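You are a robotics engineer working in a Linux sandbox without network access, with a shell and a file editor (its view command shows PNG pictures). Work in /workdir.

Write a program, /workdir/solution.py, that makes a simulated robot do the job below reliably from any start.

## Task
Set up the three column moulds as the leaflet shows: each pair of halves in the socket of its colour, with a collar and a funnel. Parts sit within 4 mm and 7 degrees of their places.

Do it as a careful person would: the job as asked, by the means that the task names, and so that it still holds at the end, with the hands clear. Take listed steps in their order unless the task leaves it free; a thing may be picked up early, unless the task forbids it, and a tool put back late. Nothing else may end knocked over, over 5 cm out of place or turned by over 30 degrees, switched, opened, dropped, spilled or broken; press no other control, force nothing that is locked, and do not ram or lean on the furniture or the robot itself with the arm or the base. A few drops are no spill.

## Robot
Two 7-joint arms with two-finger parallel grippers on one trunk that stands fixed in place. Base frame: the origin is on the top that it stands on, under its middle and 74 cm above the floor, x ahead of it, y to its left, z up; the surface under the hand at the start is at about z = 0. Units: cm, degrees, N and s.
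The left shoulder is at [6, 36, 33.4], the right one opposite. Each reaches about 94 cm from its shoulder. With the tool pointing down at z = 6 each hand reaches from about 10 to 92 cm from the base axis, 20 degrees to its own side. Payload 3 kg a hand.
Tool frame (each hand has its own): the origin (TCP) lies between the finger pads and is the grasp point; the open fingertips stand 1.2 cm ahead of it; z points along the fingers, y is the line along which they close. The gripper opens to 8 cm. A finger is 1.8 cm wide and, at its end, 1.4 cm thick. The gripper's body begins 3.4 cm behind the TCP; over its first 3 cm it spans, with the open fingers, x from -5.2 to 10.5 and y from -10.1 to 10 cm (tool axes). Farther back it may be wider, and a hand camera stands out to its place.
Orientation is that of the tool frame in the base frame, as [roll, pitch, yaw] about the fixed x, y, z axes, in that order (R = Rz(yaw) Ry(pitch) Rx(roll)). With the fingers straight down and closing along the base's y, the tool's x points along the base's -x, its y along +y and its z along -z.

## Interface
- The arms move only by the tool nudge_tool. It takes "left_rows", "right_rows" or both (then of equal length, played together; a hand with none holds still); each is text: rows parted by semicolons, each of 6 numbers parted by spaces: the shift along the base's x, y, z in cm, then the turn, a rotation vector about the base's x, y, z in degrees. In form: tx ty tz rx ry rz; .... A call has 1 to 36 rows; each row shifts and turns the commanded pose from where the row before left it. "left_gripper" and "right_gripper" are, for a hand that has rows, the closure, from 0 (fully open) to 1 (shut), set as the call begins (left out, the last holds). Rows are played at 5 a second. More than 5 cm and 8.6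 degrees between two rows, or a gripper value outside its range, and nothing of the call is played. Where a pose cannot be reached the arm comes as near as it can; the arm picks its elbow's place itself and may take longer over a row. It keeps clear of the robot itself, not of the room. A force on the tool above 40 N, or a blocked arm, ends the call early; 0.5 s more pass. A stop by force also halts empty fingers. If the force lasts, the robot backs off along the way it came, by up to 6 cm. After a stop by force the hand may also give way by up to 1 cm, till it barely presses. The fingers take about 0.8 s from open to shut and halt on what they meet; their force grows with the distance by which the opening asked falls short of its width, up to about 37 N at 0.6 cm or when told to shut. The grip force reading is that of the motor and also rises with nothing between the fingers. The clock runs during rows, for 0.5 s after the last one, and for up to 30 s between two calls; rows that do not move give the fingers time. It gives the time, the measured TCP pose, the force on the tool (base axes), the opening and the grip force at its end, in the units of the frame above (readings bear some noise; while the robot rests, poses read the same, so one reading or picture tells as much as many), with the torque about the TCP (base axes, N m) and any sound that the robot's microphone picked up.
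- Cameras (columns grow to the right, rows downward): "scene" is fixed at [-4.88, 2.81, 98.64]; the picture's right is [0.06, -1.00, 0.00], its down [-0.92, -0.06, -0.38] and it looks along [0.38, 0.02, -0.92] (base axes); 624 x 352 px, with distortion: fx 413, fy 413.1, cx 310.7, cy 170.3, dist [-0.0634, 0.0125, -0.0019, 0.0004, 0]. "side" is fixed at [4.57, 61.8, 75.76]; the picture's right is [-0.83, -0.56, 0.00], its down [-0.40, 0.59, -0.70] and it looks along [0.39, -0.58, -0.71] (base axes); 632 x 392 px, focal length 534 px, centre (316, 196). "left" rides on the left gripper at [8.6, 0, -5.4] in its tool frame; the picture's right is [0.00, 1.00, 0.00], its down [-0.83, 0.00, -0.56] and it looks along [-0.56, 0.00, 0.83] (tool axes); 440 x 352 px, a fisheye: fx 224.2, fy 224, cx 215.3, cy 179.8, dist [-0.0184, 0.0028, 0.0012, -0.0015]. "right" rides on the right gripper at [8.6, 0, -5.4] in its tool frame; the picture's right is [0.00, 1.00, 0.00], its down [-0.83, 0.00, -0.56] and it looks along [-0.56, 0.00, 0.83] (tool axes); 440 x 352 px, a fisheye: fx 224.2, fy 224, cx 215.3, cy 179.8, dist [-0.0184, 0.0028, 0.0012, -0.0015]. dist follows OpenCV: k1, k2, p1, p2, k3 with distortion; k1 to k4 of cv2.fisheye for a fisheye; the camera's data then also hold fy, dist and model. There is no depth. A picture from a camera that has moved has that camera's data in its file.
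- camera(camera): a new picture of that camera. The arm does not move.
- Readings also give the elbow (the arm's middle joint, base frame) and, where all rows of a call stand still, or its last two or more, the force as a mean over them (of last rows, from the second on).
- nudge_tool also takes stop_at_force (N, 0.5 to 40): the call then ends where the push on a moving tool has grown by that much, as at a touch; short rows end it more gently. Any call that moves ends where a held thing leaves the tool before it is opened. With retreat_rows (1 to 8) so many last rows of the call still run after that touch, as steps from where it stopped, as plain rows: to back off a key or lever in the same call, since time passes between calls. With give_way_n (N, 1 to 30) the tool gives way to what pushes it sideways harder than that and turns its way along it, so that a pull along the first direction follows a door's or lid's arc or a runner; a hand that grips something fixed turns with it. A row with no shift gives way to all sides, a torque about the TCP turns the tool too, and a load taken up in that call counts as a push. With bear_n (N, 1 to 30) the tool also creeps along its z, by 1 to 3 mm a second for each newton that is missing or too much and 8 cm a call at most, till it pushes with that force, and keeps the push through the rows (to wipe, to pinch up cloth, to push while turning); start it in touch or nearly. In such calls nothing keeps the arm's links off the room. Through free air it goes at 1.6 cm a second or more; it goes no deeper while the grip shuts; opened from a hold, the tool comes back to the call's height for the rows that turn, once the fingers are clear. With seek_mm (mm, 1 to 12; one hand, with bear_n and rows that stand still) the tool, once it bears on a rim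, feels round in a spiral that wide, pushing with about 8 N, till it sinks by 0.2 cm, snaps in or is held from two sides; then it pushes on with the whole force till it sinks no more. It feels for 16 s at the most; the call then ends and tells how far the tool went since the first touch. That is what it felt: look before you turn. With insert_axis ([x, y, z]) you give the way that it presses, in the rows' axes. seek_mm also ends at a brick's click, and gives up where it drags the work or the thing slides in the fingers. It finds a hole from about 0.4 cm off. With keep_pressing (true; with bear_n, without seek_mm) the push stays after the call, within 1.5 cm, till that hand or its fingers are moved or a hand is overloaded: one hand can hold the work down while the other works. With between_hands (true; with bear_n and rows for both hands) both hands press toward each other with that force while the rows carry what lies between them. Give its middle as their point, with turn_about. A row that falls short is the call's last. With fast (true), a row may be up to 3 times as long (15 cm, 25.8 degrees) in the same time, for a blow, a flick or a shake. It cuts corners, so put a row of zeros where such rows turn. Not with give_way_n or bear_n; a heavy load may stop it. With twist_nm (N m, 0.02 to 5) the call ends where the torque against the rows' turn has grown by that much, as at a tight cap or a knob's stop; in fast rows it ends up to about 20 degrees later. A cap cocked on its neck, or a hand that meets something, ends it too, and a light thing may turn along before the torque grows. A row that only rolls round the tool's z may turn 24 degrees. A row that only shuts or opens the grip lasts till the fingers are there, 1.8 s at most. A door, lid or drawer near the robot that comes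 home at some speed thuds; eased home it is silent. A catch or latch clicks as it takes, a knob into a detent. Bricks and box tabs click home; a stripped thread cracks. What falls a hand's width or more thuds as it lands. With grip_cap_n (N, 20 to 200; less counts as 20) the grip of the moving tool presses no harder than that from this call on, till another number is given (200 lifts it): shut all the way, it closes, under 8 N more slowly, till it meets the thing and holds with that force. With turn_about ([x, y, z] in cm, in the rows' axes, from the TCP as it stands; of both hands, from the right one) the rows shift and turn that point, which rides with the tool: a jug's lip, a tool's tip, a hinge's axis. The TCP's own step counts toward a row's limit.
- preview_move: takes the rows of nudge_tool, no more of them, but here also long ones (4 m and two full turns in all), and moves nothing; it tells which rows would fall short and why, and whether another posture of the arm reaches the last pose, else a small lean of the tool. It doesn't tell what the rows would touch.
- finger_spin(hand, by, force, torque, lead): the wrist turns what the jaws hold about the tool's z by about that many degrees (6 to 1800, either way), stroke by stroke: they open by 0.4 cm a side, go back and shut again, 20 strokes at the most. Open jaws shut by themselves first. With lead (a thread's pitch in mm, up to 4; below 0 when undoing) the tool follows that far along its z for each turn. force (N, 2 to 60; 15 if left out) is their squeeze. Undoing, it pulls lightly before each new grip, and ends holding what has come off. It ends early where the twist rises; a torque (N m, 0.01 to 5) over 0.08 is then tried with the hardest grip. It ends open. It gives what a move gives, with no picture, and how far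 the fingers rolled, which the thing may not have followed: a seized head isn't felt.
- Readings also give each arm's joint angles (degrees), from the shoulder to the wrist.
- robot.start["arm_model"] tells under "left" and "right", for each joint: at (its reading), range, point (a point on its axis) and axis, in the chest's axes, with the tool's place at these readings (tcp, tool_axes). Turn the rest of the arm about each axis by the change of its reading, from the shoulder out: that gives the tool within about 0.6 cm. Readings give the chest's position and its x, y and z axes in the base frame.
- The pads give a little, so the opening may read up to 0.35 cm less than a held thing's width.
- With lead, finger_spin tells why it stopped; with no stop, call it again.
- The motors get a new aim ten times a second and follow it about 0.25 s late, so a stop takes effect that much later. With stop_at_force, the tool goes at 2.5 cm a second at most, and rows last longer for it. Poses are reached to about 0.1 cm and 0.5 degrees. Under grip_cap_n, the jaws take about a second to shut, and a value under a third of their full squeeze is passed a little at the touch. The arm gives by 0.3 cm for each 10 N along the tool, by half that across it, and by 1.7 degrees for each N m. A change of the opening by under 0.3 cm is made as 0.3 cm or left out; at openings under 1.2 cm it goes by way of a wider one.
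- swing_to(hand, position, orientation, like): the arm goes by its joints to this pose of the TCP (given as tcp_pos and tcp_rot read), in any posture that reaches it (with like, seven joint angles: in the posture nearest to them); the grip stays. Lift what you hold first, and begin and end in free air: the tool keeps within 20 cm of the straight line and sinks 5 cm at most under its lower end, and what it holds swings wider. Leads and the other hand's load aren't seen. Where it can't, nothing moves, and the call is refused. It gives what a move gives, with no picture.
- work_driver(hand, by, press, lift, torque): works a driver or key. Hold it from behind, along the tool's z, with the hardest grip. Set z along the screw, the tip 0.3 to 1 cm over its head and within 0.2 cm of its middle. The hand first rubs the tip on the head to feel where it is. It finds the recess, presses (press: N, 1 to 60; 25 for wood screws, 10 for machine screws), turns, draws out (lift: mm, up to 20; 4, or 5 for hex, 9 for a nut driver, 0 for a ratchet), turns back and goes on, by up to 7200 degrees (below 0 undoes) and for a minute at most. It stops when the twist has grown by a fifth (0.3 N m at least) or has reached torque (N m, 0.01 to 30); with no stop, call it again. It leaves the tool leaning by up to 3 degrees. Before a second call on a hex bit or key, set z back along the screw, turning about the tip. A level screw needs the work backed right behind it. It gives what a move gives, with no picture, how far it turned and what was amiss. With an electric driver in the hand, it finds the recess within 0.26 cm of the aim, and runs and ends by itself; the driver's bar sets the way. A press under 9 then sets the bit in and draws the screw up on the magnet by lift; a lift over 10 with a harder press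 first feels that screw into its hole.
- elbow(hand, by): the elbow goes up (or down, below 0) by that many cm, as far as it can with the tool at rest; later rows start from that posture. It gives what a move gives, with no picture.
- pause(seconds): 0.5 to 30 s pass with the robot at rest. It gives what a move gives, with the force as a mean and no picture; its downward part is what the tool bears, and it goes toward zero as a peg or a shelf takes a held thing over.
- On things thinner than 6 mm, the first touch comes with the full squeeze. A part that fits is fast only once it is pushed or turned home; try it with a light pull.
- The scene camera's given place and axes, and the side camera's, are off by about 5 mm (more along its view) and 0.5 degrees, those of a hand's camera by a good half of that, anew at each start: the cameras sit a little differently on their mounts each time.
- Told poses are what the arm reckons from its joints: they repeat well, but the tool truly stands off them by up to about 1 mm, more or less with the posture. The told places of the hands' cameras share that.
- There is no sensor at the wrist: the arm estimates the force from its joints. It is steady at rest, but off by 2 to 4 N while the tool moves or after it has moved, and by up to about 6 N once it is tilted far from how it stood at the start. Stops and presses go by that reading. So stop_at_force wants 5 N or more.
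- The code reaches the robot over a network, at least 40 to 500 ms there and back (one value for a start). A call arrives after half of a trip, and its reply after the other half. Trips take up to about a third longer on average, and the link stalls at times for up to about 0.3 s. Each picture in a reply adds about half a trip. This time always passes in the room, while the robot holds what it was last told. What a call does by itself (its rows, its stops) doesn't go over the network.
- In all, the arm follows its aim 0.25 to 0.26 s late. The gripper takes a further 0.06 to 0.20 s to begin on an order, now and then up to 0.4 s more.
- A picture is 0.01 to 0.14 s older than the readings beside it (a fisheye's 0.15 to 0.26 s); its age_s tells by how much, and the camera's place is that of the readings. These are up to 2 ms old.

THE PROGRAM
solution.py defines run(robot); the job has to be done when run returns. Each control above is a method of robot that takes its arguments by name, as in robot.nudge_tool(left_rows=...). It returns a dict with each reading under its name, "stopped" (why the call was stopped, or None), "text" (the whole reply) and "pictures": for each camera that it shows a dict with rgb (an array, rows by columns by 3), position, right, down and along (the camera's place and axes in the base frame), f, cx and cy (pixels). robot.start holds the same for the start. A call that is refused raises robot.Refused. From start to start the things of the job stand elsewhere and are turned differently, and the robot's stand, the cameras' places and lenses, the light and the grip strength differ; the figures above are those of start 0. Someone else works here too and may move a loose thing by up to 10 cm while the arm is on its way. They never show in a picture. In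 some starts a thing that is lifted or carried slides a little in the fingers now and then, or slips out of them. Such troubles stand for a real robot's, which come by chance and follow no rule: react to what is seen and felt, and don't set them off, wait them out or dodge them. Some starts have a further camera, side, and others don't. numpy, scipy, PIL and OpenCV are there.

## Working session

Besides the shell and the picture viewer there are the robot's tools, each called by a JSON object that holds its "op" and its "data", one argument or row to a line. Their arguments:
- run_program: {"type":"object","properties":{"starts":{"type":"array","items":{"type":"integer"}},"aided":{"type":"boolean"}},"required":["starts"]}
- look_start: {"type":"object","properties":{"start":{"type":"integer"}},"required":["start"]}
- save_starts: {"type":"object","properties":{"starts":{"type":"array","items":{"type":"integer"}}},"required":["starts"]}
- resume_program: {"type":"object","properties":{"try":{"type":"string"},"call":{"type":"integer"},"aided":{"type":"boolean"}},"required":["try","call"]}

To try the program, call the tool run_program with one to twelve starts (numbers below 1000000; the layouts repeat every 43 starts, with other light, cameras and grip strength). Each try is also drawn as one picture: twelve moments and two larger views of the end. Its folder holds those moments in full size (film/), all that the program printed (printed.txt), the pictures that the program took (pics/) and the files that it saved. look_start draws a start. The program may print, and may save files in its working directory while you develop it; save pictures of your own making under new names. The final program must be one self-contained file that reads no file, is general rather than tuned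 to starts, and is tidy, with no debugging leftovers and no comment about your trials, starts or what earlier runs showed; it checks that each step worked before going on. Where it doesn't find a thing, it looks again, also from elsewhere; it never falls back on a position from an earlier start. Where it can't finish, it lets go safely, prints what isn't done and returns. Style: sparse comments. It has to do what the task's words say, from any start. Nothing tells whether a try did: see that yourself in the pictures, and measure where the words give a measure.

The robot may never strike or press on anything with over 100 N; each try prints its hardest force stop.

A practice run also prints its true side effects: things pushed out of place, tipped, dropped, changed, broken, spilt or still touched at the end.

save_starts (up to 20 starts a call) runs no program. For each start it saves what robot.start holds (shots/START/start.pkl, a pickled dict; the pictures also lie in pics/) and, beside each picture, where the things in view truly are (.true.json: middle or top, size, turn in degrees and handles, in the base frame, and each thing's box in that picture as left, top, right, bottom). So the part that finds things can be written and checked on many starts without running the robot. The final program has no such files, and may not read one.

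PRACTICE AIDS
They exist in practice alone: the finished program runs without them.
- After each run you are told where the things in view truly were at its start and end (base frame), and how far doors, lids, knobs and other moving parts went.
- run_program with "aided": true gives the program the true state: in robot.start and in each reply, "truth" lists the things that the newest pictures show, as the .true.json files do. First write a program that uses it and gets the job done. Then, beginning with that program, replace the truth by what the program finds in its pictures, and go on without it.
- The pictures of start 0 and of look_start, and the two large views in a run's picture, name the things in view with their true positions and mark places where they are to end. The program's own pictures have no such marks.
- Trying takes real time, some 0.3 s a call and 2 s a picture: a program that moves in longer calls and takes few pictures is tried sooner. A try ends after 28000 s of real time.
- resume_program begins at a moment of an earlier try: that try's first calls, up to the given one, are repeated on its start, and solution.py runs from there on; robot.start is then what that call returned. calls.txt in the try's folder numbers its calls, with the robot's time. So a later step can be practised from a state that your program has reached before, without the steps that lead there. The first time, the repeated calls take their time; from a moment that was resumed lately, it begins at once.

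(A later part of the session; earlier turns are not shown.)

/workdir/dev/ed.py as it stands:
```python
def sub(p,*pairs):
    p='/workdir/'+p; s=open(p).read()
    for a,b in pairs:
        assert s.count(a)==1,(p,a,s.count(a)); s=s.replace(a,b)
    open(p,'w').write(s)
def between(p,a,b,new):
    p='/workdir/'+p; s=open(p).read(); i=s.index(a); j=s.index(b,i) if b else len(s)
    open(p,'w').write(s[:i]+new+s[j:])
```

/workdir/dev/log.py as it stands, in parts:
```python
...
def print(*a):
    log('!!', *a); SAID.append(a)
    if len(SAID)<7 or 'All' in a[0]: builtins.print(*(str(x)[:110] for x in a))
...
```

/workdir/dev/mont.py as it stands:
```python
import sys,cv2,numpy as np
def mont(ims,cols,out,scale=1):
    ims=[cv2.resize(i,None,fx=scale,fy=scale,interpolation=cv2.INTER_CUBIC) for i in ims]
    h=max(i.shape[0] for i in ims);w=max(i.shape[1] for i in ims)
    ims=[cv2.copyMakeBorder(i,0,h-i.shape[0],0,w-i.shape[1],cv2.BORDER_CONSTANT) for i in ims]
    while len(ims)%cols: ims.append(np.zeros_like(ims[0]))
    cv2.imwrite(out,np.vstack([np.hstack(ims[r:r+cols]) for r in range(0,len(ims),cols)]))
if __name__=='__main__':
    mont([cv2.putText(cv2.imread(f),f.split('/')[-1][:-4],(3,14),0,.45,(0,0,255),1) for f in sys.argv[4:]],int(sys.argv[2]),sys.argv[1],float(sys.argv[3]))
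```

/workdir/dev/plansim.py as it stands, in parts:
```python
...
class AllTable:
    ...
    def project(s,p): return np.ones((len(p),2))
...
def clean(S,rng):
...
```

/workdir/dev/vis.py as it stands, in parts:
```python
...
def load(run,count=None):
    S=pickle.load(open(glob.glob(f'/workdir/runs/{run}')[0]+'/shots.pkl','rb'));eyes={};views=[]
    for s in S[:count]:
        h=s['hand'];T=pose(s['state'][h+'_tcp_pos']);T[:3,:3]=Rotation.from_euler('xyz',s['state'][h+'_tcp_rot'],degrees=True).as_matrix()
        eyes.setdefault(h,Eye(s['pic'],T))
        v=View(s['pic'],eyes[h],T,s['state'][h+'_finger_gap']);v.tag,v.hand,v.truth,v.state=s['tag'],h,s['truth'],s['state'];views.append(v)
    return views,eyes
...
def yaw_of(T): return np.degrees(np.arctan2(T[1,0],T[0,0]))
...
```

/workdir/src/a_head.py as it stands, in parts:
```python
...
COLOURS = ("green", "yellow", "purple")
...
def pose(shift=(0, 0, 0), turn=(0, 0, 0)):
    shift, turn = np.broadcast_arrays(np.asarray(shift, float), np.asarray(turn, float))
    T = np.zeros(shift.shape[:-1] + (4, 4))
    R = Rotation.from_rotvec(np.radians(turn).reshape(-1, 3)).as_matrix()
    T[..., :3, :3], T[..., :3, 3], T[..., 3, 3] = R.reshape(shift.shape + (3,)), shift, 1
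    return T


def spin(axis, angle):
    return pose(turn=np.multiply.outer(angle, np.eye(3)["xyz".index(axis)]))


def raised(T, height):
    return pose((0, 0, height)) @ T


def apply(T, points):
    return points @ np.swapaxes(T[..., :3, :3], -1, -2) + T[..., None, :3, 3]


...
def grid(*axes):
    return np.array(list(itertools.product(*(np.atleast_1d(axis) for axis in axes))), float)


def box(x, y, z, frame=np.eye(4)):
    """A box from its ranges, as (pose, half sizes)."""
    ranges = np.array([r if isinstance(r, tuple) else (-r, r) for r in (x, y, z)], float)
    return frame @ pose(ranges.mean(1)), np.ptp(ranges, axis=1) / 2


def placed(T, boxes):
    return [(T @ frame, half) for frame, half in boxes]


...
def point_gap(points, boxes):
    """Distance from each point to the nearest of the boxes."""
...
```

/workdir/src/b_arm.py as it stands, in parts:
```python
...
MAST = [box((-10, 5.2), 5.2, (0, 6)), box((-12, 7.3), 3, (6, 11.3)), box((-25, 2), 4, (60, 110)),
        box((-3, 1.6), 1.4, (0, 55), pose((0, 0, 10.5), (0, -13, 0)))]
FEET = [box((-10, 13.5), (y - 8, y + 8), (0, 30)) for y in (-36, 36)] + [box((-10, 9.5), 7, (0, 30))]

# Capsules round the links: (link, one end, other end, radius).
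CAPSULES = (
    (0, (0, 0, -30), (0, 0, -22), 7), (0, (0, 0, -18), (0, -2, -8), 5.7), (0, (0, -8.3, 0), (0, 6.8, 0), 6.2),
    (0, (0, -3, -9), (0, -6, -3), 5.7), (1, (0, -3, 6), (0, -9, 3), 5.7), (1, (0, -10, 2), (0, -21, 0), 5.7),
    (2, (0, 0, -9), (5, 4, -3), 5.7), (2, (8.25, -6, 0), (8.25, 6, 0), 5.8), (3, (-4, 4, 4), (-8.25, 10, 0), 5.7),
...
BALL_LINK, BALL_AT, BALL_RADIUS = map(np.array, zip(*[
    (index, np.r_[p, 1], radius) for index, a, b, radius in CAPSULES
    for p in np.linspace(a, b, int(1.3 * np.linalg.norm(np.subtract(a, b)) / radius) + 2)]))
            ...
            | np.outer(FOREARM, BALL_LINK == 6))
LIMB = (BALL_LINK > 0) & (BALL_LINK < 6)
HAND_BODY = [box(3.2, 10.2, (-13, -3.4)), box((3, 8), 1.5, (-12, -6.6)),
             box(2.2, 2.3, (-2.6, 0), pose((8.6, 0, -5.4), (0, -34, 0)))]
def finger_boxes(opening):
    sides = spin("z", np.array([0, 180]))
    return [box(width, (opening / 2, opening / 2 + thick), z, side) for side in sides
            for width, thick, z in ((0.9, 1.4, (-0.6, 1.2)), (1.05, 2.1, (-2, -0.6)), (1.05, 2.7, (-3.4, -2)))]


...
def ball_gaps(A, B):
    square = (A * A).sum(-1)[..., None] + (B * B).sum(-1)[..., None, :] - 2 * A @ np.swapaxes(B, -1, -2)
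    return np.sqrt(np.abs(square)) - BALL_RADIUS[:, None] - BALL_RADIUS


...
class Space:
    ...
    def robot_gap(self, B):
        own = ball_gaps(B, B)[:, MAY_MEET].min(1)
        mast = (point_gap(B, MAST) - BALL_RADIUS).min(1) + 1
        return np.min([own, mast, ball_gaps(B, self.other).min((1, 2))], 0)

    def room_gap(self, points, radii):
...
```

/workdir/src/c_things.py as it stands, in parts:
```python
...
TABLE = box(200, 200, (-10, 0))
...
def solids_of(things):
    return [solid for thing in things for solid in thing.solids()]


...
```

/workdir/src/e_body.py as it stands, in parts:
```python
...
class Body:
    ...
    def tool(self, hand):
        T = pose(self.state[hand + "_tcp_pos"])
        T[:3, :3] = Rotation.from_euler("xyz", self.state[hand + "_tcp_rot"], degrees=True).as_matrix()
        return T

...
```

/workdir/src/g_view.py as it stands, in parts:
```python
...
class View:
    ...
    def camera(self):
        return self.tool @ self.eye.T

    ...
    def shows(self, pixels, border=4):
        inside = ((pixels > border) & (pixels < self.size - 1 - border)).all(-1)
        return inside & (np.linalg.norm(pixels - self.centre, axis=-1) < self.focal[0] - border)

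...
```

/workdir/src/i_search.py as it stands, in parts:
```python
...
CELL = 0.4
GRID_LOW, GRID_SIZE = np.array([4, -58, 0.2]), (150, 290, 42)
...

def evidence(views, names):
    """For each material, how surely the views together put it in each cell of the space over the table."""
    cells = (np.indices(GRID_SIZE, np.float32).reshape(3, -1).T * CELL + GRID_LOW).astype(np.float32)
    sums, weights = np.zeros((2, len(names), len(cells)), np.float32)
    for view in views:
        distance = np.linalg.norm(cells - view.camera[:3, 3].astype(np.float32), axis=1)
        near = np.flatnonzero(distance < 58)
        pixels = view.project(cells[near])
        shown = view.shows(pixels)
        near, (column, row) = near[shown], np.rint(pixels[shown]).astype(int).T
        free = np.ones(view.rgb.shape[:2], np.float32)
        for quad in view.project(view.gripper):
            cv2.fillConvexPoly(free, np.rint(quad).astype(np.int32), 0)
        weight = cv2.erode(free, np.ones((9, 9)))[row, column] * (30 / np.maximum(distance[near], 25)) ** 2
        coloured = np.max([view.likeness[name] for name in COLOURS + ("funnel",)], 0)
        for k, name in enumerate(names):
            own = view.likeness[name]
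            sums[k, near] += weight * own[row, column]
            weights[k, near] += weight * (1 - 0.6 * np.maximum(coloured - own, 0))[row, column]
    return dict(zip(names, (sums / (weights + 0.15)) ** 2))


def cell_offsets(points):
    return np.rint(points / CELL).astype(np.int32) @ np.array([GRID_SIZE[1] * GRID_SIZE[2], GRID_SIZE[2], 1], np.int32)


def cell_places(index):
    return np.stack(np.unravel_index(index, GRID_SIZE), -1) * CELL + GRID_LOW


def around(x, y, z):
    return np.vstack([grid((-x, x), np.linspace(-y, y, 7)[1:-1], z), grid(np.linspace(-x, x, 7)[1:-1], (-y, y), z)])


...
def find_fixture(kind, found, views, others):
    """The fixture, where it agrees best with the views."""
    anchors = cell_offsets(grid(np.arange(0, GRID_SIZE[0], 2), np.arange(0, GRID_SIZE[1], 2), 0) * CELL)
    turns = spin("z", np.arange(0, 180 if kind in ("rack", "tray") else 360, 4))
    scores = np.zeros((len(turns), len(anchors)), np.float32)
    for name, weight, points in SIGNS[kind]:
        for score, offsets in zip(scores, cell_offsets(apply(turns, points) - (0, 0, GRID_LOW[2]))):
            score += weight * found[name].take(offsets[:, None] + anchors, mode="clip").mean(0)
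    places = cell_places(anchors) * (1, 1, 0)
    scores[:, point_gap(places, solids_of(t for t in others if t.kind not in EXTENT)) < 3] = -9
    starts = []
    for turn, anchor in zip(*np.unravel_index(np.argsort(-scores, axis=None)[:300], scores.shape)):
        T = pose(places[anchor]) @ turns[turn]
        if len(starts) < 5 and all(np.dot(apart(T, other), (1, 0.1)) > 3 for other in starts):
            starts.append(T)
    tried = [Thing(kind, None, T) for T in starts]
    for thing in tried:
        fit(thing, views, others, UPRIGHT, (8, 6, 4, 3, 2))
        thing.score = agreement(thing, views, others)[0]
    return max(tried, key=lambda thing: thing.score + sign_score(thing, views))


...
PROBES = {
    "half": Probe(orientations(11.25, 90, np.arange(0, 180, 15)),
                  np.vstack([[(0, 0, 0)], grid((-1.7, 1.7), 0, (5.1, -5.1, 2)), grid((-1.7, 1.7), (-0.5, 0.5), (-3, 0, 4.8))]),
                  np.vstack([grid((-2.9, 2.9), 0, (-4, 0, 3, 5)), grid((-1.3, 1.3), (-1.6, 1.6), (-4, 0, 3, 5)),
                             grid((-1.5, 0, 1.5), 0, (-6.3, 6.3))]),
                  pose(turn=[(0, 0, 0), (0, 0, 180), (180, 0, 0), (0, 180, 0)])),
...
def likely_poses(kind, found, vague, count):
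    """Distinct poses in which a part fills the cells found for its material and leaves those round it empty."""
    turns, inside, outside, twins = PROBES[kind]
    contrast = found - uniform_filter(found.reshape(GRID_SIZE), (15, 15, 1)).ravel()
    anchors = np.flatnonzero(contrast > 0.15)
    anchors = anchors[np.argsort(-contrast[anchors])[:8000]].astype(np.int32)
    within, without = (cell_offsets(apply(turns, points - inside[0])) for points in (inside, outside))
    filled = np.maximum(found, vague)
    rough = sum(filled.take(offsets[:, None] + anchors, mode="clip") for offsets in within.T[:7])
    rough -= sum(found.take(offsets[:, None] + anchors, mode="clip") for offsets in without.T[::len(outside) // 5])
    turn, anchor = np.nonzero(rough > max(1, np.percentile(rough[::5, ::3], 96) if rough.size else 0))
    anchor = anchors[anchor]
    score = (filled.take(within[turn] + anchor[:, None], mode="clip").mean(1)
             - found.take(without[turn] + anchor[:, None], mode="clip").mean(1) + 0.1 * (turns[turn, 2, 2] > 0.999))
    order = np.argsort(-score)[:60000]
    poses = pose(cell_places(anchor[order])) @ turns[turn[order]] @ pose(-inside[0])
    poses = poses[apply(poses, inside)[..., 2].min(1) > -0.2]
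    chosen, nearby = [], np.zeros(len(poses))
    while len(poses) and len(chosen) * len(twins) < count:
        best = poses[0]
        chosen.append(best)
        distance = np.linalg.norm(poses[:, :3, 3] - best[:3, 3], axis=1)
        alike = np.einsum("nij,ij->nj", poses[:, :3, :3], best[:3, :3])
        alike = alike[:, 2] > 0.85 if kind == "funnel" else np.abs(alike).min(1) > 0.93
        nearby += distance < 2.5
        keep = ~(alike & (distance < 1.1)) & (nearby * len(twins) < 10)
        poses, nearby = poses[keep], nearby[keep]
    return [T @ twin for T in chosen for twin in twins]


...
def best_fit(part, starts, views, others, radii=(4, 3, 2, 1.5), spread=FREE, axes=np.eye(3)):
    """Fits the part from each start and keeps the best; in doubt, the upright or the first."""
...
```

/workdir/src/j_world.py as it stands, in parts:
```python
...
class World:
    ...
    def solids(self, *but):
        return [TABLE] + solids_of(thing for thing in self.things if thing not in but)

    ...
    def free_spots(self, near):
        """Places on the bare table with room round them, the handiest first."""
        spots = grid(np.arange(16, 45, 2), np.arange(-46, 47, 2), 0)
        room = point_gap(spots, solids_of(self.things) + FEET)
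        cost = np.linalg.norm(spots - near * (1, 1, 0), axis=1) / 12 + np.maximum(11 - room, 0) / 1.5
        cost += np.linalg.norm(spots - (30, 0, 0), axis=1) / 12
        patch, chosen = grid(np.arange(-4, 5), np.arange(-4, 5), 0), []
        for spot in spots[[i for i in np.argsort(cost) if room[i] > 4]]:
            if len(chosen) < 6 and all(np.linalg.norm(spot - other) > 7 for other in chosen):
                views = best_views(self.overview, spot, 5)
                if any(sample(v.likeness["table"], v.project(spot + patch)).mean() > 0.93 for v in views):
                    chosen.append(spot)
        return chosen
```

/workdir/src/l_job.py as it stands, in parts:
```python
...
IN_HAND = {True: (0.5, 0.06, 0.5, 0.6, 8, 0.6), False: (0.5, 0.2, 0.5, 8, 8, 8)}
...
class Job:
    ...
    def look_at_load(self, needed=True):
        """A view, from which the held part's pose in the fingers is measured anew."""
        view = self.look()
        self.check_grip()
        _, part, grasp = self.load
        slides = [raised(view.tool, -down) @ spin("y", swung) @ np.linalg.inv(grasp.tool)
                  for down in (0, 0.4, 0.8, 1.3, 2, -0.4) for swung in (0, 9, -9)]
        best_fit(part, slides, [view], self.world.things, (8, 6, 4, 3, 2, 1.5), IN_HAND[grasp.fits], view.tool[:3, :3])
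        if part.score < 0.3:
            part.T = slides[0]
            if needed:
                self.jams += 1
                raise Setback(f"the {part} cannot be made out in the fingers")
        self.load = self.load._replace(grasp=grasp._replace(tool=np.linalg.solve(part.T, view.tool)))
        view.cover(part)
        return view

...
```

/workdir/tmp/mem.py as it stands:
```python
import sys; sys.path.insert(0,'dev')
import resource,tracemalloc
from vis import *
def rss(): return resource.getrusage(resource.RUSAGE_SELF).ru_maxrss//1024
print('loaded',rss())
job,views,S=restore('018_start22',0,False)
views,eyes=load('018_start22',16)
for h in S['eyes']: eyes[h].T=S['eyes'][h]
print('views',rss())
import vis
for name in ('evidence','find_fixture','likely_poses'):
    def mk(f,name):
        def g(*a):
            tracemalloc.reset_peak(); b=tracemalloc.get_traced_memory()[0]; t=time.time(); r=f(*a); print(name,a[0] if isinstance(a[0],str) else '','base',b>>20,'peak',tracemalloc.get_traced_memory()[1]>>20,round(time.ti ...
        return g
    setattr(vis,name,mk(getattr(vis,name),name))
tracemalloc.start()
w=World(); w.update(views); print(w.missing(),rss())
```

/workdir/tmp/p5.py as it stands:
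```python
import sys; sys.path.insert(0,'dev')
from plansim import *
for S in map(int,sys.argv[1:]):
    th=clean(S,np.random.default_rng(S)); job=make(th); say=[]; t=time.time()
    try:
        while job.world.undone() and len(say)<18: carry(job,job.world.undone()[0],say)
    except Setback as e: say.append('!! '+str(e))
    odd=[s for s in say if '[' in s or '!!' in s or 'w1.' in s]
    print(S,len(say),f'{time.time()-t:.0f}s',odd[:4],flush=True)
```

```bash
cd /workdir; python - <<'E'
import sys; sys.path.insert(0,'dev')
from ed import *
sub('src/b_arm.py',
("""FEET = [box((-10, 13.5), (y - 8, y + 8), (0, 30)) for y in (-36, 36)] + [box((-10, 9.5), 7, (0, 30))]
""","""FEET = [box((-10, 13.5), (y - 8, y + 8), (0, 30)) for y in (-36, 36)] + [box((-10, 9.5), 7, (0, 30))]
# The robot keeps its hands out of a round zone at the foot of each arm.
ZONE_RADIUS, ZONE_HEIGHT = 12.2, 15
ZONES = [box(ZONE_RADIUS, ZONE_RADIUS / 5, (0, ZONE_HEIGHT), pose((6, y, 0), (0, 0, yaw)))
         for y in (-36, 36) for yaw in np.arange(0, 180, 22.5)]
"""),
("""LIMB = (BALL_LINK > 0) & (BALL_LINK < 6)
""","""LIMB, WRIST = (BALL_LINK > 0) & (BALL_LINK < 6), (BALL_LINK == 4) | (BALL_LINK == 5)
"""),
("""        mast = (point_gap(B, MAST) - BALL_RADIUS).min(1) + 1
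        return np.min([own, mast, ball_gaps(B, self.other).min((1, 2))], 0)
""","""        mast = (point_gap(B, MAST) - BALL_RADIUS + ~LIMB).min(1)
        x, y, z = np.moveaxis(B[:, WRIST], -1, 0)
        zone = np.hypot((np.hypot(x - 6, abs(y) - 36) - ZONE_RADIUS).clip(0), (z - ZONE_HEIGHT).clip(0))
        return np.min([own, mast, (zone - BALL_RADIUS[WRIST]).min(1), ball_gaps(B, self.other).min((1, 2))], 0)
"""))
sub('src/j_world.py',
("""        return [TABLE] + solids_of(thing for thing in self.things if thing not in but)""",
"""        return [TABLE] + ZONES + solids_of(thing for thing in self.things if thing not in but)"""),
("solids_of(self.things) + FEET)","solids_of(self.things) + FEET + ZONES)"))
sub('src/i_search.py',
("""    rough = sum(filled.take(offsets[:, None] + anchors, mode="clip") for offsets in within.T[:7])
    rough -= sum(found.take(offsets[:, None] + anchors, mode="clip") for offsets in without.T[::len(outside) // 5])
    turn, anchor = np.nonzero(rough > max(1, np.percentile(rough[::5, ::3], 96) if rough.size else 0))
    anchor = anchors[anchor]
    score = (filled.take(within[turn] + anchor[:, None], mode="clip").mean(1)
             - found.take(without[turn] + anchor[:, None], mode="clip").mean(1) + 0.1 * (turns[turn, 2, 2] > 0.999))
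""","""    rough = np.zeros((len(turns), len(anchors)), np.float32)
    for row, ins, outs in zip(rough, within[:, :7], without[:, ::len(outside) // 5]):
        row += summed(filled, ins, anchors) - summed(found, outs, anchors)
    turn, anchor = np.nonzero(rough > max(1, np.percentile(rough[::5, ::3], 96) if rough.size else 0))
    anchor = anchors[anchor]
    score = (summed(filled, (column[turn] for column in within.T), anchor) / len(inside)
             - summed(found, (column[turn] for column in without.T), anchor) / len(outside)
             + 0.1 * (turns[turn, 2, 2] > 0.999))
"""),
("""def around(x, y, z):""","""def summed(volume, offsets, anchors):
    return sum(volume.take(offset + anchors, mode="clip") for offset in offsets)


def around(x, y, z):"""),
("""found[name].take(offsets[:, None] + anchors, mode="clip").mean(0)""","""summed(found[name], offsets, anchors) / len(points)"""))
between('src/i_search.py','def evidence(','def cell_offsets','''def evidence(views, names):
    """For each material, how surely the views together put it in each cell of the space over the table."""
    cells = cell_places(np.arange(np.prod(GRID_SIZE))).astype(np.float32)
    sums, weights = np.zeros((2, len(names), len(cells)), np.float32)
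    for view in views:
        free = np.ones(view.rgb.shape[:2], np.float32)
        for quad in view.project(view.gripper):
            cv2.fillConvexPoly(free, np.rint(quad).astype(np.int32), 0)
        free = cv2.erode(free, np.ones((9, 9)))
        coloured = np.max([view.likeness[name] for name in COLOURS + ("funnel",)], 0)
        distance = np.linalg.norm(cells - view.camera[:3, 3].astype(np.float32), axis=1)
        for near in np.array_split(np.flatnonzero(distance < 58), 20):
            pixels = view.project(cells[near])
            shown = view.shows(pixels)
            near, (column, row) = near[shown], np.rint(pixels[shown]).astype(int).T
            weight = free[row, column] * (30 / np.maximum(distance[near], 25)) ** 2
            for k, name in enumerate(names):
                own = view.likeness[name][row, column]
                sums[k, near] += weight * own
                weights[k, near] += weight * (1 - 0.6 * np.maximum(coloured[row, column] - own, 0))
    return {name: (total / (weight + 0.15)) ** 2 for name, total, weight in zip(names, sums, weights)}


''')
E
OMP_NUM_THREADS=1 python tmp/mem.py
```

```text
loaded 89
views 273
evidence  base 0 peak 157 3.9
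find_fixture stand base 34 peak 50 1.5
find_fixture leaflet base 35 peak 50 1.2
find_fixture tray base 35 peak 42 1.2
find_fixture rack base 35 peak 42 1.2
evidence  base 0 peak 157 3.9
likely_poses half base 48 peak 172 0.5
likely_poses half base 48 peak 192 0.7
likely_poses half base 48 peak 205 0.8
likely_poses collar base 49 peak 581 2.5
likely_poses funnel base 49 peak 248 0.2
Counter({('half', 'green'): 1}) 797
```

```bash
cd /workdir; grep -m2 ^UPDATE runs/018_start22/log.txt | cut -c1-200; python - <<'E'
import sys; sys.path.insert(0,'dev')
from vis import *
for k,p in PROBES.items(): print(k,len(p.turns),len(p.inside),len(p.outside))
E
```

```text
UPDATE 16 views 115s missing {('half', 'green'): 1} hints [array([21.95, 41.12])] 
UPDATE 17 views 15s missing {} hints [] 
half 2160 19 30
collar 3744 46 34
funnel 184 15 32
```

```bash
cd /workdir; python - <<'E'
import sys; sys.path.insert(0,'dev')
from ed import *
sub('src/i_search.py',("        best = poses[0]\n","        best = poses[0].copy()\n"),
("poses = poses[apply(poses, inside)[..., 2].min(1) > -0.2]","poses = poses[(poses[:, 2, :3] @ inside.T).min(1) + poses[:, 2, 3] > -0.2]"),
("np.zeros((len(turns), len(anchors)), np.float32)\n    for row","np.zeros((len(turns), len(anchors)), np.float16)\n    for row"),
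("    cells = cell_places(np.arange(np.prod(GRID_SIZE))).astype(np.float32)\n","    cells = np.indices(GRID_SIZE, np.float32).reshape(3, -1).T * CELL + GRID_LOW.astype(np.float32)\n"))
between('src/l_job.py',"        slides = [raised(view.tool","        if part.score < 0.3:","""        expected = view.tool @ np.linalg.inv(grasp.tool)
        for swings in ((0, 9, -9), (0, 20, -20, 35, -35, 50, -50, 70, -70)):
            slides = [raised(view.tool, -down) @ spin("y", swung) @ np.linalg.inv(grasp.tool)
                      for down in (0, 0.4, 0.8, 1.3, 2, -0.4) for swung in swings]
            best_fit(part, slides, [view], self.world.things, (8, 6, 4, 3, 2, 1.5), IN_HAND[grasp.fits],
                     view.tool[:3, :3])
            if part.score > 0.45:
                break
""")
sub('src/l_job.py',("part.T = slides[0]","part.T = expected"))
E
OMP_NUM_THREADS=1 python tmp/mem.py; grep -h "held" runs/01[5-8]*/log.txt | awk '{for(i=1;i<=NF;i++) if($i ~ /^s[0-9.]+$/) print $2 ($3=="half"?"half":""), substr($i,2,3)}' | sort | uniq -c
```

```text
loaded 89
views 273
evidence  base 0 peak 157 3.3
find_fixture stand base 34 peak 50 1.5
find_fixture leaflet base 35 peak 50 1.2
find_fixture tray base 35 peak 42 1.2
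find_fixture rack base 35 peak 42 1.3
evidence  base 0 peak 157 3.2
likely_poses half base 48 peak 288 1.4
likely_poses half base 49 peak 390 2.2
likely_poses half base 49 peak 372 2.0
likely_poses collar base 49 peak 268 2.9
likely_poses funnel base 49 peak 108 0.3
Counter({('half', 'green'): 1}) 622
      3 collar 0.4
     12 collar 0.5
     50 collar 0.6
     21 collar 0.7
      3 funnel 0.3
      3 funnel 0.4
     28 funnel 0.5
     61 funnel 0.6
      4 funnel 0.7
      6 greenhalf 0.6
     34 greenhalf 0.7
     18 greenhalf 0.8
      6 purplehalf 0.4
     11 purplehalf 0.5
     23 purplehalf 0.6
     25 purplehalf 0.7
      3 purplehalf 0.8
      1 yellowhalf 0.4
      7 yellowhalf 0.5
     23 yellowhalf 0.6
     27 yellowhalf 0.7
      4 yellowhalf 0.8
numpy/lib/_function_base_impl.py:127: RuntimeWarning: overflow encountered in cast
  'get_virtual_index': lambda n, quantiles: (n - 1) * quantiles,
numpy/lib/_function_base_impl.py:4767: RuntimeWarning: overflow encountered in cast
  indexes_above_bounds = virtual_indexes >= valid_values_count - 1
numpy/lib/_function_base_impl.py:4673: RuntimeWarning: invalid value encountered in multiply
  lerp_interpolation = asanyarray(add(a, diff_b_a * t, out=out))
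numpy/lib/_function_base_impl.py:4674: RuntimeWarning: invalid value encountered in scalar multiply
  subtract(b, diff_b_a * (1 - t), out=lerp_interpolation, where=t >= 0.5,
```

```bash
cd /workdir; sed -i 's/len(anchors)), np.float16)/len(anchors)), np.float32)/' src/i_search.py; OMP_NUM_THREADS=1 python tmp/mem.py; export OMP_NUM_THREADS=1; (python tmp/p5.py $(seq 0 2 42) > tmp/p5a.txt 2>&1 &  python tmp/p5.py $(seq 1 2 41) > tmp/p5b.txt 2>&1; wait); sort -n tmp/p5a.txt tmp/p5b.txt | cut -c1-250
```

```text
loaded 89
views 273
evidence  base 0 peak 157 3.4
find_fixture stand base 34 peak 50 1.6
find_fixture leaflet base 35 peak 50 1.3
find_fixture tray base 35 peak 42 1.4
find_fixture rack base 35 peak 42 1.4
evidence  base 0 peak 157 3.5
likely_poses half base 48 peak 133 0.5
likely_poses half base 48 peak 154 0.6
likely_poses half base 48 peak 167 0.6
likely_poses collar base 49 peak 249 1.7
likely_poses funnel base 49 peak 84 0.2
Counter({('half', 'green'): 1}) 493
Still running in the background as job /tmp/bash_jobs.1000/7b7c3c0e1164 (pid 6936).
```

```bash
cd /workdir; sort -n tmp/p5a.txt tmp/p5b.txt | cut -c1-250
```

```text
0 12 7s []
1 12 7s []
2 12 7s []
3 12 7s []
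4 13 56s ['l funnel w5.0 c12 lean20->[ 38. -38.   2.] 47s']
5 14 37s ['l collar w0.5 c5 lean0->[ 36. -12.   1.] 4s', 'l funnel w4.6 c12 lean20->[ 34. -12.   2.] 28s']
6 13 22s ['l collar w0.5 c5 lean0->[ 34. -36.   1.] 5s']
7 12 9s []
8 12 11s ['r purple half w1.8 c6 lean10->purple 2s']
9 12 16s ['r purple half w1.8 c6 lean10->purple 2s']
10 18 160s ['r purple half w4.4 c1 lean10->[42. 36.  6.] 7s', 'r yellow half w2.0 c10 lean0->[18. 12.  6.] 16s', 'r yellow half w4.0 c2 lean0->[24. 14.  6.] 9s', 'r purple half w4.4 c0 lean0->[ 30. -10.   6.] 7s']
11 13 16s ['l collar w0.5 c5 lean0->[28.  6.  1.] 7s']
12 13 15s ['l funnel w4.7 c12 lean20->[ 36. -46.   2.] 6s']
13 12 7s []
14 12 15s []
15 13 83s ['l funnel w4.8 c10 lean0->[ 30. -32.   2.] 66s']
16 12 10s []
17 12 12s []
18 13 29s ['r collar w0.5 c5 lean0->[34.  4.  1.] 5s']
19 13 28s ['l funnel w4.8 c10 lean0->[ 30. -42.   2.] 21s']
20 13 27s ['l funnel w4.6 c13 lean35->[ 38. -42.   2.] 12s']
21 13 12s ['l collar w0.5 c5 lean0->[ 36. -12.   1.] 5s']
22 13 41s ['r green half w4.0 c2 lean0->[20.  2.  6.] 6s', 'r yellow half w1.6 c7 lean10->yellow 2s']
23 13 17s ['r yellow half w1.6 c6 lean0->yellow 1s', 'l collar w5.4 c10 lean0->[ 34. -12.   1.] 6s']
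24 12 6s []
25 12 10s []
26 13 70s ['l funnel w2.5 c10 lean0->[ 30. -38.   2.] 62s']
27 12 6s []
28 12 6s []
29 12 7s []
30 13 19s ['r purple half w1.8 c6 lean10->purple 2s', 'r collar w0.5 c5 lean0->[32.  4.  1.] 4s']
31 12 7s []
32 13 18s ['l funnel w4.9 c13 lean35->[ 30. -38.   2.] 5s']
33 12 6s []
34 12 17s ['r purple half w1.8 c6 lean10->purple 2s']
35 18 198s ['r purple half w4.4 c1 lean10->[42. 34.  6.] 12s', 'r yellow half w2.0 c10 lean0->[32. 14.  6.] 12s', 'r yellow half w4.0 c2 lean0->[36. 28.  6.] 10s', 'r purple half w4.4 c0 lean0->[ 44. -30.   6.] 13s']
36 12 12s []
37 12 8s []
38 12 6s ['r green half w1.6 c6 lean0->green 1s']
39 12 11s []
40 12 11s []
41 12 18s ['r purple half w1.8 c6 lean10->purple 2s']
42 12 16s ['r yellow half w1.8 c5 lean0->yellow 1s']
```

```bash
cd /workdir; grep -E "^PICK|^!!|MOVE FAILED|  grip 0" runs/018_start35/log.txt | cut -c1-230 | head -40; python - <<'E'
import sys; sys.path.insert(0,'dev')
from plansim import *
for S in (10,35):
    for t in clean(S,np.random.default_rng(0)): print(S,t,t.T[:3,3],round(yaw_of(t.T)),round(np.hypot(t.T[0,3]-6,abs(t.T[1,3])-36),1))
E
```

```text
PICK ('half', 'green') right green half [16.87 31.08  6.3 ] yaw -89.9 tilt 0.0 s0.43  w 4.0 at [0.   0.9  5.19] lean 10.0 10.0 4.7s
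  grip 0 [17.69, 31.1, 11.45] F[-1.5, -0.8, -0.6] gap 3.96 margin 44  30.5
PICK ('half', 'green') right green half [22.46 23.98  6.3 ] yaw -90.5 tilt 0.0 s0.70  w 4.0 at [0.   0.55 5.05] lean 0.0 0.0 0.3s
  grip 0 [23.09, 23.86, 11.26] F[-2.5, -1.5, 0.8] gap 3.96 margin 64  30.5
PICK ('half', 'yellow') right yellow half [16.84 23.96  6.3 ] yaw 90.0 tilt 0.0 s0.70  w 4.0 at [0.   0.2  5.19] lean 10.0 10.0 2.0s
  grip 0 [16.67, 23.92, 11.44] F[-1.0, 0.7, -1.3] gap 3.96 margin 62  29.7
  MOVE FAILED [16.66, 23.92, 13.93] F[-0.4, 0.7, -0.8] gap 1.29 margin 61 stopped in row 3 (right hand): the held thing left the tool; (array([0.01, 0.  , 0.01]), array([0., 0., 0.])) [ 49.2  29.7  30.2 112.7  -6.5  43.7 -99.2] ti
!! Setback: the right hand did not get there: stopped in row 3 (right hand): the held thing left the tool; the commanded pose is now the measured one
PICK ('half', 'yellow') right yellow half [16.95 23.97  6.3 ] yaw 89.5 tilt 0.0 s0.70  w 4.0 at [0.   0.2  5.19] lean 10.0 10.0 1.9s
  grip 0 [16.83, 23.94, 11.41] F[-1.9, -0.3, 0.0] gap 3.96 margin 62  30.4
  MOVE FAILED [16.72, 23.9, 13.9] F[-1.6, -0.1, -0.4] gap 0.0 margin 61 stopped in row 3 (right hand): the held thing left the tool; (array([0.11, 0.04, 0.01]), array([0., 0., 0.])) [ 50.5  29.4  28.9 112.7  -6.4  43.5 -98.5] time
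!! Setback: the right hand did not get there: stopped in row 3 (right hand): the held thing left the tool; the commanded pose is now the measured one
PICK ('half', 'yellow') right yellow half [16.95 23.9   6.3 ] yaw 89.3 tilt 0.0 s0.71  w 4.0 at [0.   0.2  5.19] lean 10.0 10.0 1.9s
  grip 0 [16.8, 23.95, 11.46] F[0.3, -0.3, -1.4] gap 3.96 margin 62  29.3
PICK ('half', 'yellow') right yellow half [28.11 31.09  6.3 ] yaw -90.2 tilt 0.0 s0.67  w 4.0 at [0.   0.2  5.05] lean 0.0 0.0 0.2s
  grip 0 [28.32, 31.13, 11.35] F[-2.0, 0.9, -1.3] gap 3.96 margin 51  29.8
PICK ('half', 'purple') right purple half [22.49 31.09  6.3 ] yaw 90.0 tilt 0.0 s0.60  w 4.4 at [0.  0.2 3.2] lean 0.0 0.0 0.8s
  grip 0 [22.25, 31.13, 9.57] F[-3.1, -0.3, -1.2] gap 4.36 margin 30  29.7
PICK ('half', 'purple') right purple half [28.07 23.9   6.3 ] yaw 90.1 tilt 0.0 s0.67  w 4.4 at [0.   0.55 3.2 ] lean 0.0 0.0 0.4s
  grip 0 [27.56, 23.91, 9.4] F[-2.4, -0.4, -1.0] gap 4.42 margin 47  29.1
PICK ('collar', 'green') left collar [ 23.52 -19.87   2.4 ] yaw -89.9 tilt 0.0 s0.76  w 4.3 at [0.  0.  0.6] lean 0.0 0.0 1.1s
  grip 0 [23.55, -19.91, 2.96] F[1.7, -0.1, -0.3] gap 4.26 margin 57  29.6
PICK ('collar', 'yellow') left collar [ 16.95 -19.9    2.4 ] yaw -90.3 tilt 0.0 s0.73  w 4.3 at [0.   0.   0.74] lean 10.0 10.0 0.6s
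  grip 0 [16.98, -19.86, 3.14] F[-0.3, -1.2, -1.3] gap 4.26 margin 43  29.7
PICK ('collar', 'purple') left collar [ 33.65 -16.84   1.88] yaw 17.5 tilt 21.2 s0.75  w 4.850708098863468 at [ 1.3  -0.21  0.86] lean 14.0 20.0 6.2s
  grip 0 [35.1, -16.34, 2.37] F[0.6, 1.2, 0.5] gap 4.26 margin 58  28.9
PICK ('collar', 'purple') right collar [ 42.02 -37.96   0.79] yaw -89.6 tilt 0.0 s0.76  w 4.3 at [0.  0.  1.1] lean 0.0 0.0 0.6s
  grip 0 [41.92, -38.0, 1.95] F[-2.4, 0.5, 2.8] gap 4.22 margin 14  30.3
PICK ('funnel', 'green') left funnel [ 30.17 -27.29   2.59] yaw -4.1 tilt 0.0 s0.63  w 4.65 at [0.  0.  1.7] lean 0.0 0.0 2.1s
  grip 0 [30.01, -27.17, 4.36] F[-1.0, 0.9, 1.1] gap 4.52 margin 54  29.4
PICK ('funnel', 'yellow') left funnel [ 23.57 -27.28   2.6 ] yaw -2.2 tilt 0.0 s0.60  w 4.65 at [0.  0.  1.7] lean 0.0 0.0 0.4s
  grip 0 [23.69, -27.27, 4.26] F[0.4, -0.5, 2.2] gap 4.49 margin 49  28.8
PICK ('funnel', 'purple') left funnel [ 16.94 -27.3    2.6 ] yaw -4.2 tilt 0.0 s0.55  w 4.65 at [0.  0.  1.7] lean 10.0 10.0 2.4s
  MOVE FAILED [16.95, -27.31, 10.09] F[1.1, -1.3, 0.7] gap 5.68 margin 56  (array([ 0.04, -0.03, -2.9 ]), array([-0.  , -0.  , -0.27])) [ 39.7  43.1  41.5 107.2 -27.3  39.5 -60.3] time_s: 783.3
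!! Setback: the left hand did not get there: it fell short
PICK ('funnel', 'purple') left funnel [ 16.9  -27.28   2.6 ] yaw -4.2 tilt 0.0 s0.50  w 4.65 at [0.  0.  1.7] lean 20.0 20.0 2.3s
  MOVE FAILED [17.07, -27.2, 9.23] F[-0.2, 1.4, 1.2] gap 5.68 margin 52  (array([-0.07, -0.01, -1.94]), array([-0.32, -0.13, -0.05])) [ 57.1  34.5  22.1 116.3   8.9  18.7 -58.1] time_s: 804.5
!! Setback: the left hand did not get there: it fell short
PICK ('funnel', 'purple') left funnel [ 16.89 -27.2    2.1 ] yaw -3.5 tilt 6.9 s0.62  w 4.65 at [0.  0.  1.7] lean 20.0 13.0 4.4s
PICK ('funnel', 'purple') left funnel [ 16.15 -27.81   1.9 ] yaw -15.4 tilt 15.3 s0.64  w 4.65 at [0.  0.  1.7] lean 10.0 25.0 4.5s
10 stand [23.2 -0.9  0. ] 44 39.1
10 green half [16.9 31.1  6.3] -90 12.0
10 green half [22.5 23.9  6.3] -90 20.5
10 collar [ 16.9 -19.9   2.4] -90 19.4
10 funnel [ 16.9 -27.3   2.6] 90 13.9
10 yellow half [16.9 23.9  6.3] 90 16.3
10 yellow half [28.1 31.1  6.3] -90 22.6
10 collar [ 23.5 -19.9   2.4] -90 23.8
10 funnel [ 23.5 -27.3   2.6] 90 19.5
10 purple half [22.5 31.1  6.3] 90 17.2
10 purple half [28.1 23.9  6.3] 90 25.2
10 collar [ 30.1 -19.9   2.4] -90 29.0
10 funnel [ 30.1 -27.3   2.6] 90 25.6
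10 leaflet [47.2  3.8  0. ] -90 52.3
10 rack [22.5 27.5  0. ] 90 18.6
10 tray [ 23.5 -23.5   0. ] 90 21.5
35 stand [25.6  1.9  0. ] 112 39.3
35 green half [16.9 31.1  6.3] -90 12.0
35 green half [22.5 23.9  6.3] -90 20.5
35 collar [ 16.9 -19.9   2.4] -90 19.4
35 funnel [ 16.9 -27.3   2.6] 90 13.9
35 yellow half [16.9 23.9  6.3] 90 16.3
35 yellow half [28.1 31.1  6.3] -90 22.6
35 collar [ 23.5 -19.9   2.4] -90 23.8
35 funnel [ 23.5 -27.3   2.6] 90 19.5
35 purple half [22.5 31.1  6.3] 90 17.2
35 purple half [28.1 23.9  6.3] 90 25.2
35 collar [ 33.6 -16.8   1.9] -161 33.6
35 funnel [ 30.1 -27.3   2.6] 90 25.6
35 leaflet [47.5  2.   0. ] -90 53.6
35 rack [22.5 27.5  0. ] 90 18.6
35 tray [ 23.5 -23.5   0. ] 90 21.5
```

```bash
cd /workdir; cat > tmp/z1.py <<'E'
import sys,re; sys.path.insert(0,'dev')
from vis import *
G=grid(np.linspace(-1,1,9),np.linspace(-1,1,21),np.linspace(-1,1,15))
def prof(T,op):
    out=''
    for name,boxes in (('fing',finger_boxes(op)),('hand',HAND_BODY[:1]),('cam',HAND_BODY[1:])):
        P=np.vstack([apply(f,G*h) for f,h in placed(T,boxes)]); r=np.hypot(P[:,0]-6,abs(P[:,1])-36)
        out+=f' {name}:'+' '.join(f'{lo}:{r[m].min():.1f}' for lo in (0,6,10,12,14,16,18,21,24) if (m:=(P[:,2]>lo)&(P[:,2]<lo+(2 if 9<lo<17 else 3.5))).any() and r[m].min()<15)
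    return out
for r in (12,35,15):
  for i,S in enumerate(pickle.load(open(f'runs/018_start{r}/states.pkl','rb'))):
    if S['name']=='recover':
        st=S['state']; h=S['hand']; T=pose(st[h+'_tcp_pos']); T[:3,:3]=Rotation.from_euler('xyz',st[h+'_tcp_rot'],degrees=True).as_matrix()
        why=str(st.get('out of reach',''))[:60]
        if np.hypot(T[0,3]-6,abs(T[1,3])-36)<22: print(r,i,h[0],T[:3,3],prof(T,st[h+'_finger_gap']),[str(v)[-40:] for k,v in st.items() if 'reach' in k])
for h,P,why,q in pickle.load(open(glob.glob('runs/019*/lim.pkl')[0],'rb'))[:9]: print('lim',P[:3,3],prof(P,8),why[-12:])
print('shots (passed)')
for r in (12,35,15,22,41):
  for s in pickle.load(open(f'runs/018_start{r}/shots.pkl','rb')):
        st=s['state']; h=s['hand']; T=pose(st[h+'_tcp_pos']); T[:3,:3]=Rotation.from_euler('xyz',st[h+'_tcp_rot'],degrees=True).as_matrix()
        if np.hypot(T[0,3]-6,abs(T[1,3])-36)<15 and T[2,3]<17: print(r,h[0],T[:3,3],prof(T,st[h+'_finger_gap']))
E
python tmp/z1.py
```

```text
12 23 l [ 19.41 -35.4    9.76]  fing:6:11.8 10:12.2 12:12.6 hand:12:10.9 14:11.1 16:11.7 18:12.3 21:13.1 cam: ['s body; short by 2.3 cm and 0.0 degrees)']
12 25 l [ 18.67 -35.78  16.32]  fing:14:9.8 16:10.0 18:10.4 hand:18:8.8 21:9.0 24:10.1 cam: ['s body; short by 2.0 cm and 0.0 degrees)']
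12 27 l [ 19.46 -34.21  16.41]  fing:14:10.1 16:10.1 18:10.3 hand:16:13.9 18:7.9 21:8.4 24:9.4 cam: ['s body; short by 2.0 cm and 0.0 degrees)']
12 29 l [ 19.81 -35.54   9.44]  fing:6:12.7 10:13.0 12:13.6 hand:12:11.7 14:11.9 16:12.5 18:13.1 21:14.1 cam: ['s body; short by 2.0 cm and 0.0 degrees)']
12 31 l [ 17.06 -34.92  16.3 ]  fing:14:9.9 16:10.1 18:10.6 hand:18:9.0 21:9.2 24:10.1 cam: ['s body; short by 1.2 cm and 0.0 degrees)']
12 33 l [ 19.9  -35.05   9.43]  fing:6:11.8 10:12.2 12:12.7 hand:12:10.9 14:11.2 16:11.8 18:12.4 21:13.4 cam: ['s body; short by 1.9 cm and 0.0 degrees)']
12 35 l [ 19.13 -35.35  16.31]  fing:14:9.8 16:10.0 18:10.2 hand:18:8.3 21:8.6 24:9.7 cam: ['s body; short by 1.7 cm and 0.0 degrees)']
35 5 r [16.66 23.92 13.93]  fing:12:13.9 14:13.5 16:13.3 hand:16:8.3 18:8.4 21:8.9 24:9.5 cam: []
35 7 r [16.72 23.9  13.9 ]  fing:12:14.4 14:13.9 16:13.7 hand:16:8.4 18:8.5 21:9.0 24:9.5 cam: []
35 29 l [ 16.95 -27.31  10.09]  fing:6:12.6 10:12.7 12:12.9 hand:12:11.1 14:11.2 16:11.4 18:11.8 21:12.4 cam: ['s body; short by 0.5 cm and 0.0 degrees)']
35 31 l [ 17.07 -27.2    9.23]  fing:6:12.3 10:12.7 12:13.4 hand:12:11.6 14:11.9 16:12.6 18:13.3 21:14.4 cam: ['s body; short by 2.0 cm and 0.0 degrees)']
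35 34 l [ 16.97 -27.39  10.14]  fing:6:12.3 10:12.5 12:12.7 hand:12:11.6 14:10.9 16:11.2 18:11.6 21:12.2 cam: ['s body; short by 0.8 cm and 0.0 degrees)']
15 1 l [22.83 41.15 19.16]  fing: hand: cam:24:9.4 ['s body; short by 0.7 cm and 0.0 degrees)']
15 3 l [22.75 41.06 20.71]  fing: hand: cam: ['s body; short by 2.1 cm and 0.0 degrees)']
15 27 l [ 20.95 -26.77   4.99]  fing:6:13.3 hand:6:10.0 10:9.3 12:8.9 14:8.6 16:8.2 18:8.1 cam: ['s body; short by 0.3 cm and 0.0 degrees)']
15 29 l [ 21.12 -26.85   5.06]  fing:6:13.7 hand:6:11.1 10:9.9 12:9.6 14:9.3 16:9.0 18:8.9 cam:6:9.3 10:9.8 12:10.9 14:12.0 16:14.2 ['s body; short by 0.4 cm and 0.0 degrees)']
15 34 r [ 27.53 -32.86  20.68]  fing: hand: cam: []
lim [ 21.47 -35.97   2.  ]  fing:0:14.9 hand:6:12.3 10:12.3 12:12.3 14:12.3 cam: robot's body
lim [ 21.47 -35.97   7.  ]  fing:6:14.9 10:14.9 hand:10:12.3 12:12.3 14:12.3 16:12.3 18:12.3 cam: robot's body
lim [ 18.67 -35.97  11.  ]  fing:10:12.3 12:12.3 14:12.3 hand:14:9.5 16:9.5 18:9.5 21:9.5 cam: he other arm
lim [ 20.82 -30.64   2.  ]  fing: hand:6:12.5 10:12.5 12:12.5 14:12.5 cam: robot's body
lim [ 20.91 -30.61   7.  ]  fing: hand:10:12.6 12:12.6 14:12.6 16:12.6 18:12.6 cam: he other arm
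lim [ 17.91 -31.7   11.  ]  fing:10:12.3 12:12.3 14:12.3 hand:14:9.4 16:9.4 18:9.4 21:9.4 24:13.4 cam: robot's body
lim [ 18.09 -25.82   2.  ]  fing: hand:6:12.6 10:12.6 12:12.6 14:12.6 cam: robot's body
lim [ 18.09 -25.82   7.  ]  fing: hand:10:12.6 12:12.6 14:12.6 16:12.6 18:12.6 cam: robot's body
lim [ 15.56 -27.94  11.  ]  fing:10:12.1 12:12.1 14:12.1 hand:14:9.3 16:9.3 18:9.3 21:9.3 24:9.3 cam: robot's body
shots (passed)
12 l [ 20.15 -35.34   7.59]  fing:6:11.8 10:12.8 hand:10:11.9 12:11.3 14:12.0 16:12.9 18:13.8 21:14.8 cam:
35 r [17.77 31.11 14.14]  fing:12:10.7 14:10.8 16:11.0 hand:16:10.0 18:9.2 21:9.8 24:10.3 cam:
35 l [ 17.07 -27.3    7.27]  fing:6:12.5 10:13.7 hand:10:12.0 12:12.2 14:12.9 16:13.6 18:14.6 cam:
```

```bash
cd /workdir; cat > tmp/z2.py <<'E'
import sys,re; sys.path.insert(0,'dev')
from vis import *
from scipy.optimize import least_squares
def tool(st,h):
    T=pose(st[h+'_tcp_pos']); T[:3,:3]=Rotation.from_euler('xyz',st[h+'_tcp_rot'],degrees=True).as_matrix(); return T
stalls=[];passed=[]
for r,idx in ((12,(23,25,27,29,31,33,35)),(35,(29,31,34)),(15,(27,29))):
    SS=pickle.load(open(f'runs/018_start{r}/states.pkl','rb'))
    for i in idx: st=SS[i]['state']; stalls.append((tool(st,'left'),st['left_finger_gap']))
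for h,P,why,q in pickle.load(open(glob.glob('runs/019*/lim.pkl')[0],'rb')):
    if abs(P[1,3])>24.5 or P[2,3]<3: stalls.append((P,8))
for r in (12,35,15,22,41):
  SS=pickle.load(open(f'runs/018_start{r}/shots.pkl','rb'))
  for s in SS:
        st=s['state']; h=s['hand']; T=tool(st,h)
        if np.hypot(T[0,3]-6,abs(T[1,3])-36)<22 and T[2,3]<17: passed.append((T,st[h+'_finger_gap']))
        if r==35 and abs(T[1,3]-31.11)<.01 and T[2,3]<15: passed.append((pose((17.69,31.1,11.45)-T[:3,3])@T,5))
        if r==12 and abs(T[0,3]-20.15)<.01 and T[2,3]<15: passed.append((pose((20.11,-35.19,2.85)-T[:3,3])@T,5.77))
def zone(P,R,H):
    a,b=np.hypot(P[:,0]-6,abs(P[:,1])-36)-R,P[:,2]-H
    return (np.hypot(a.clip(0),b.clip(0))+np.minimum(np.maximum(a,b),0)).min()
def gaps(p,T,op):
    R,H,Rh,e,zc,Rf,zf,yf=p
    return zone(apply(T,grid(0,np.linspace(-e,e,5),zc)),R,H)-Rh, zone(apply(T,grid(0,(-op/2-yf,op/2+yf),zf)),R,H)-Rf
def res(p): return np.r_[[min(gaps(p,*s)) for s in stalls],[2*min(min(gaps(p,*s)),0) for s in passed]]
best=min((least_squares(res,np.array([10,13,5.6,4.5,-6.7,1.5,0,.7])+np.random.default_rng(k).normal(0,.8,8),loss='soft_l1',f_scale=.2) for k in range(12)),key=lambda r:r.cost)
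print(best.x,best.cost)
for s in stalls: print('stall',s[0][:3,3],np.array(gaps(best.x,*s)))
for s in passed:
    if min(gaps(best.x,*s))<1: print('pass',s[0][:3,3],np.array(gaps(best.x,*s)))
E
python tmp/z2.py
```

```text
[12.21 13.86  3.48  2.52 -6.32 -0.95  3.49  0.34] 0.3089879885530283
stall [ 19.41 -35.4    9.76] [-0.22  0.76]
stall [ 18.67 -35.78  16.32] [4.98 0.01]
stall [ 19.46 -34.21  16.41] [4.94 0.01]
stall [ 19.81 -35.54   9.44] [0.3  1.63]
stall [ 17.06 -34.92  16.3 ] [ 4.99 -0.03]
stall [ 19.9  -35.05   9.43] [-0.23  0.82]
stall [ 19.13 -35.35  16.31] [4.95 0.01]
stall [ 16.95 -27.31  10.09] [0.06 1.79]
stall [ 17.07 -27.2    9.23] [0.3  1.11]
stall [ 16.97 -27.39  10.14] [-0.05  1.54]
stall [ 20.95 -26.77   4.99] [-0.09  4.94]
stall [ 21.12 -26.85   5.06] [0.28 5.07]
stall [ 21.47 -35.97   2.  ] [-0.21  4.79]
stall [ 21.47 -35.97   7.  ] [-0.21  4.79]
stall [ 18.67 -35.97  11.  ] [0.01 2.12]
stall [ 20.82 -30.64   2.  ] [0.05 5.1 ]
stall [ 20.91 -30.61   7.  ] [0.15 5.19]
stall [ 17.91 -31.7   11.  ] [0.   2.13]
stall [ 18.09 -25.82   2.  ] [0.12 5.13]
stall [ 18.09 -25.82   7.  ] [0.12 5.13]
stall [ 15.56 -27.94  11.  ] [-0.02  1.97]
stall [ 13.83 -22.41   2.  ] [0. 5.]
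stall [  8.72 -20.74   2.  ] [-0.16  4.83]
stall [  3.3  -20.79   2.  ] [-0.22  4.78]
stall [21.59 35.94  2.  ] [-0.11  4.9 ]
stall [21.79 35.94  7.  ] [0.09 5.09]
stall [18.99 35.94 11.  ] [0.06 2.41]
stall [20.78 30.65  2.  ] [0.07 5.02]
stall [20.78 30.65  7.  ] [0.07 5.02]
stall [17.68 31.78 11.  ] [-0.02  1.88]
stall [18.11 25.8   2.  ] [0.14 5.15]
stall [18.11 25.8   7.  ] [0.14 5.15]
stall [15.58 27.92 11.  ] [-0.01  1.99]
stall [13.92 22.35  2.  ] [0.1  5.09]
stall [ 8.72 20.77  2.  ] [-0.21  4.81]
stall [ 3.31 20.77  2.  ] [-0.23  4.82]
pass [ 20.15 -35.34   7.59] [-0.01  0.7 ]
pass [ 20.11 -35.19   2.85] [-0.01  0.7 ]
pass [17.77 31.11 14.14] [3.09 0.07]
pass [17.69 31.1  11.45] [ 0.43 -0.  ]
pass [17.69 31.1  11.45] [0.43 0.62]
pass [ 17.07 -27.3    7.27] [0.28 1.32]
pass [ 21.29 -26.9    7.96] [-0.01  5.09]
pass [ 21.84 -27.06   8.23] [0.97 5.38]
pass [ 21.64 -27.07   8.04] [0.57 5.22]
```

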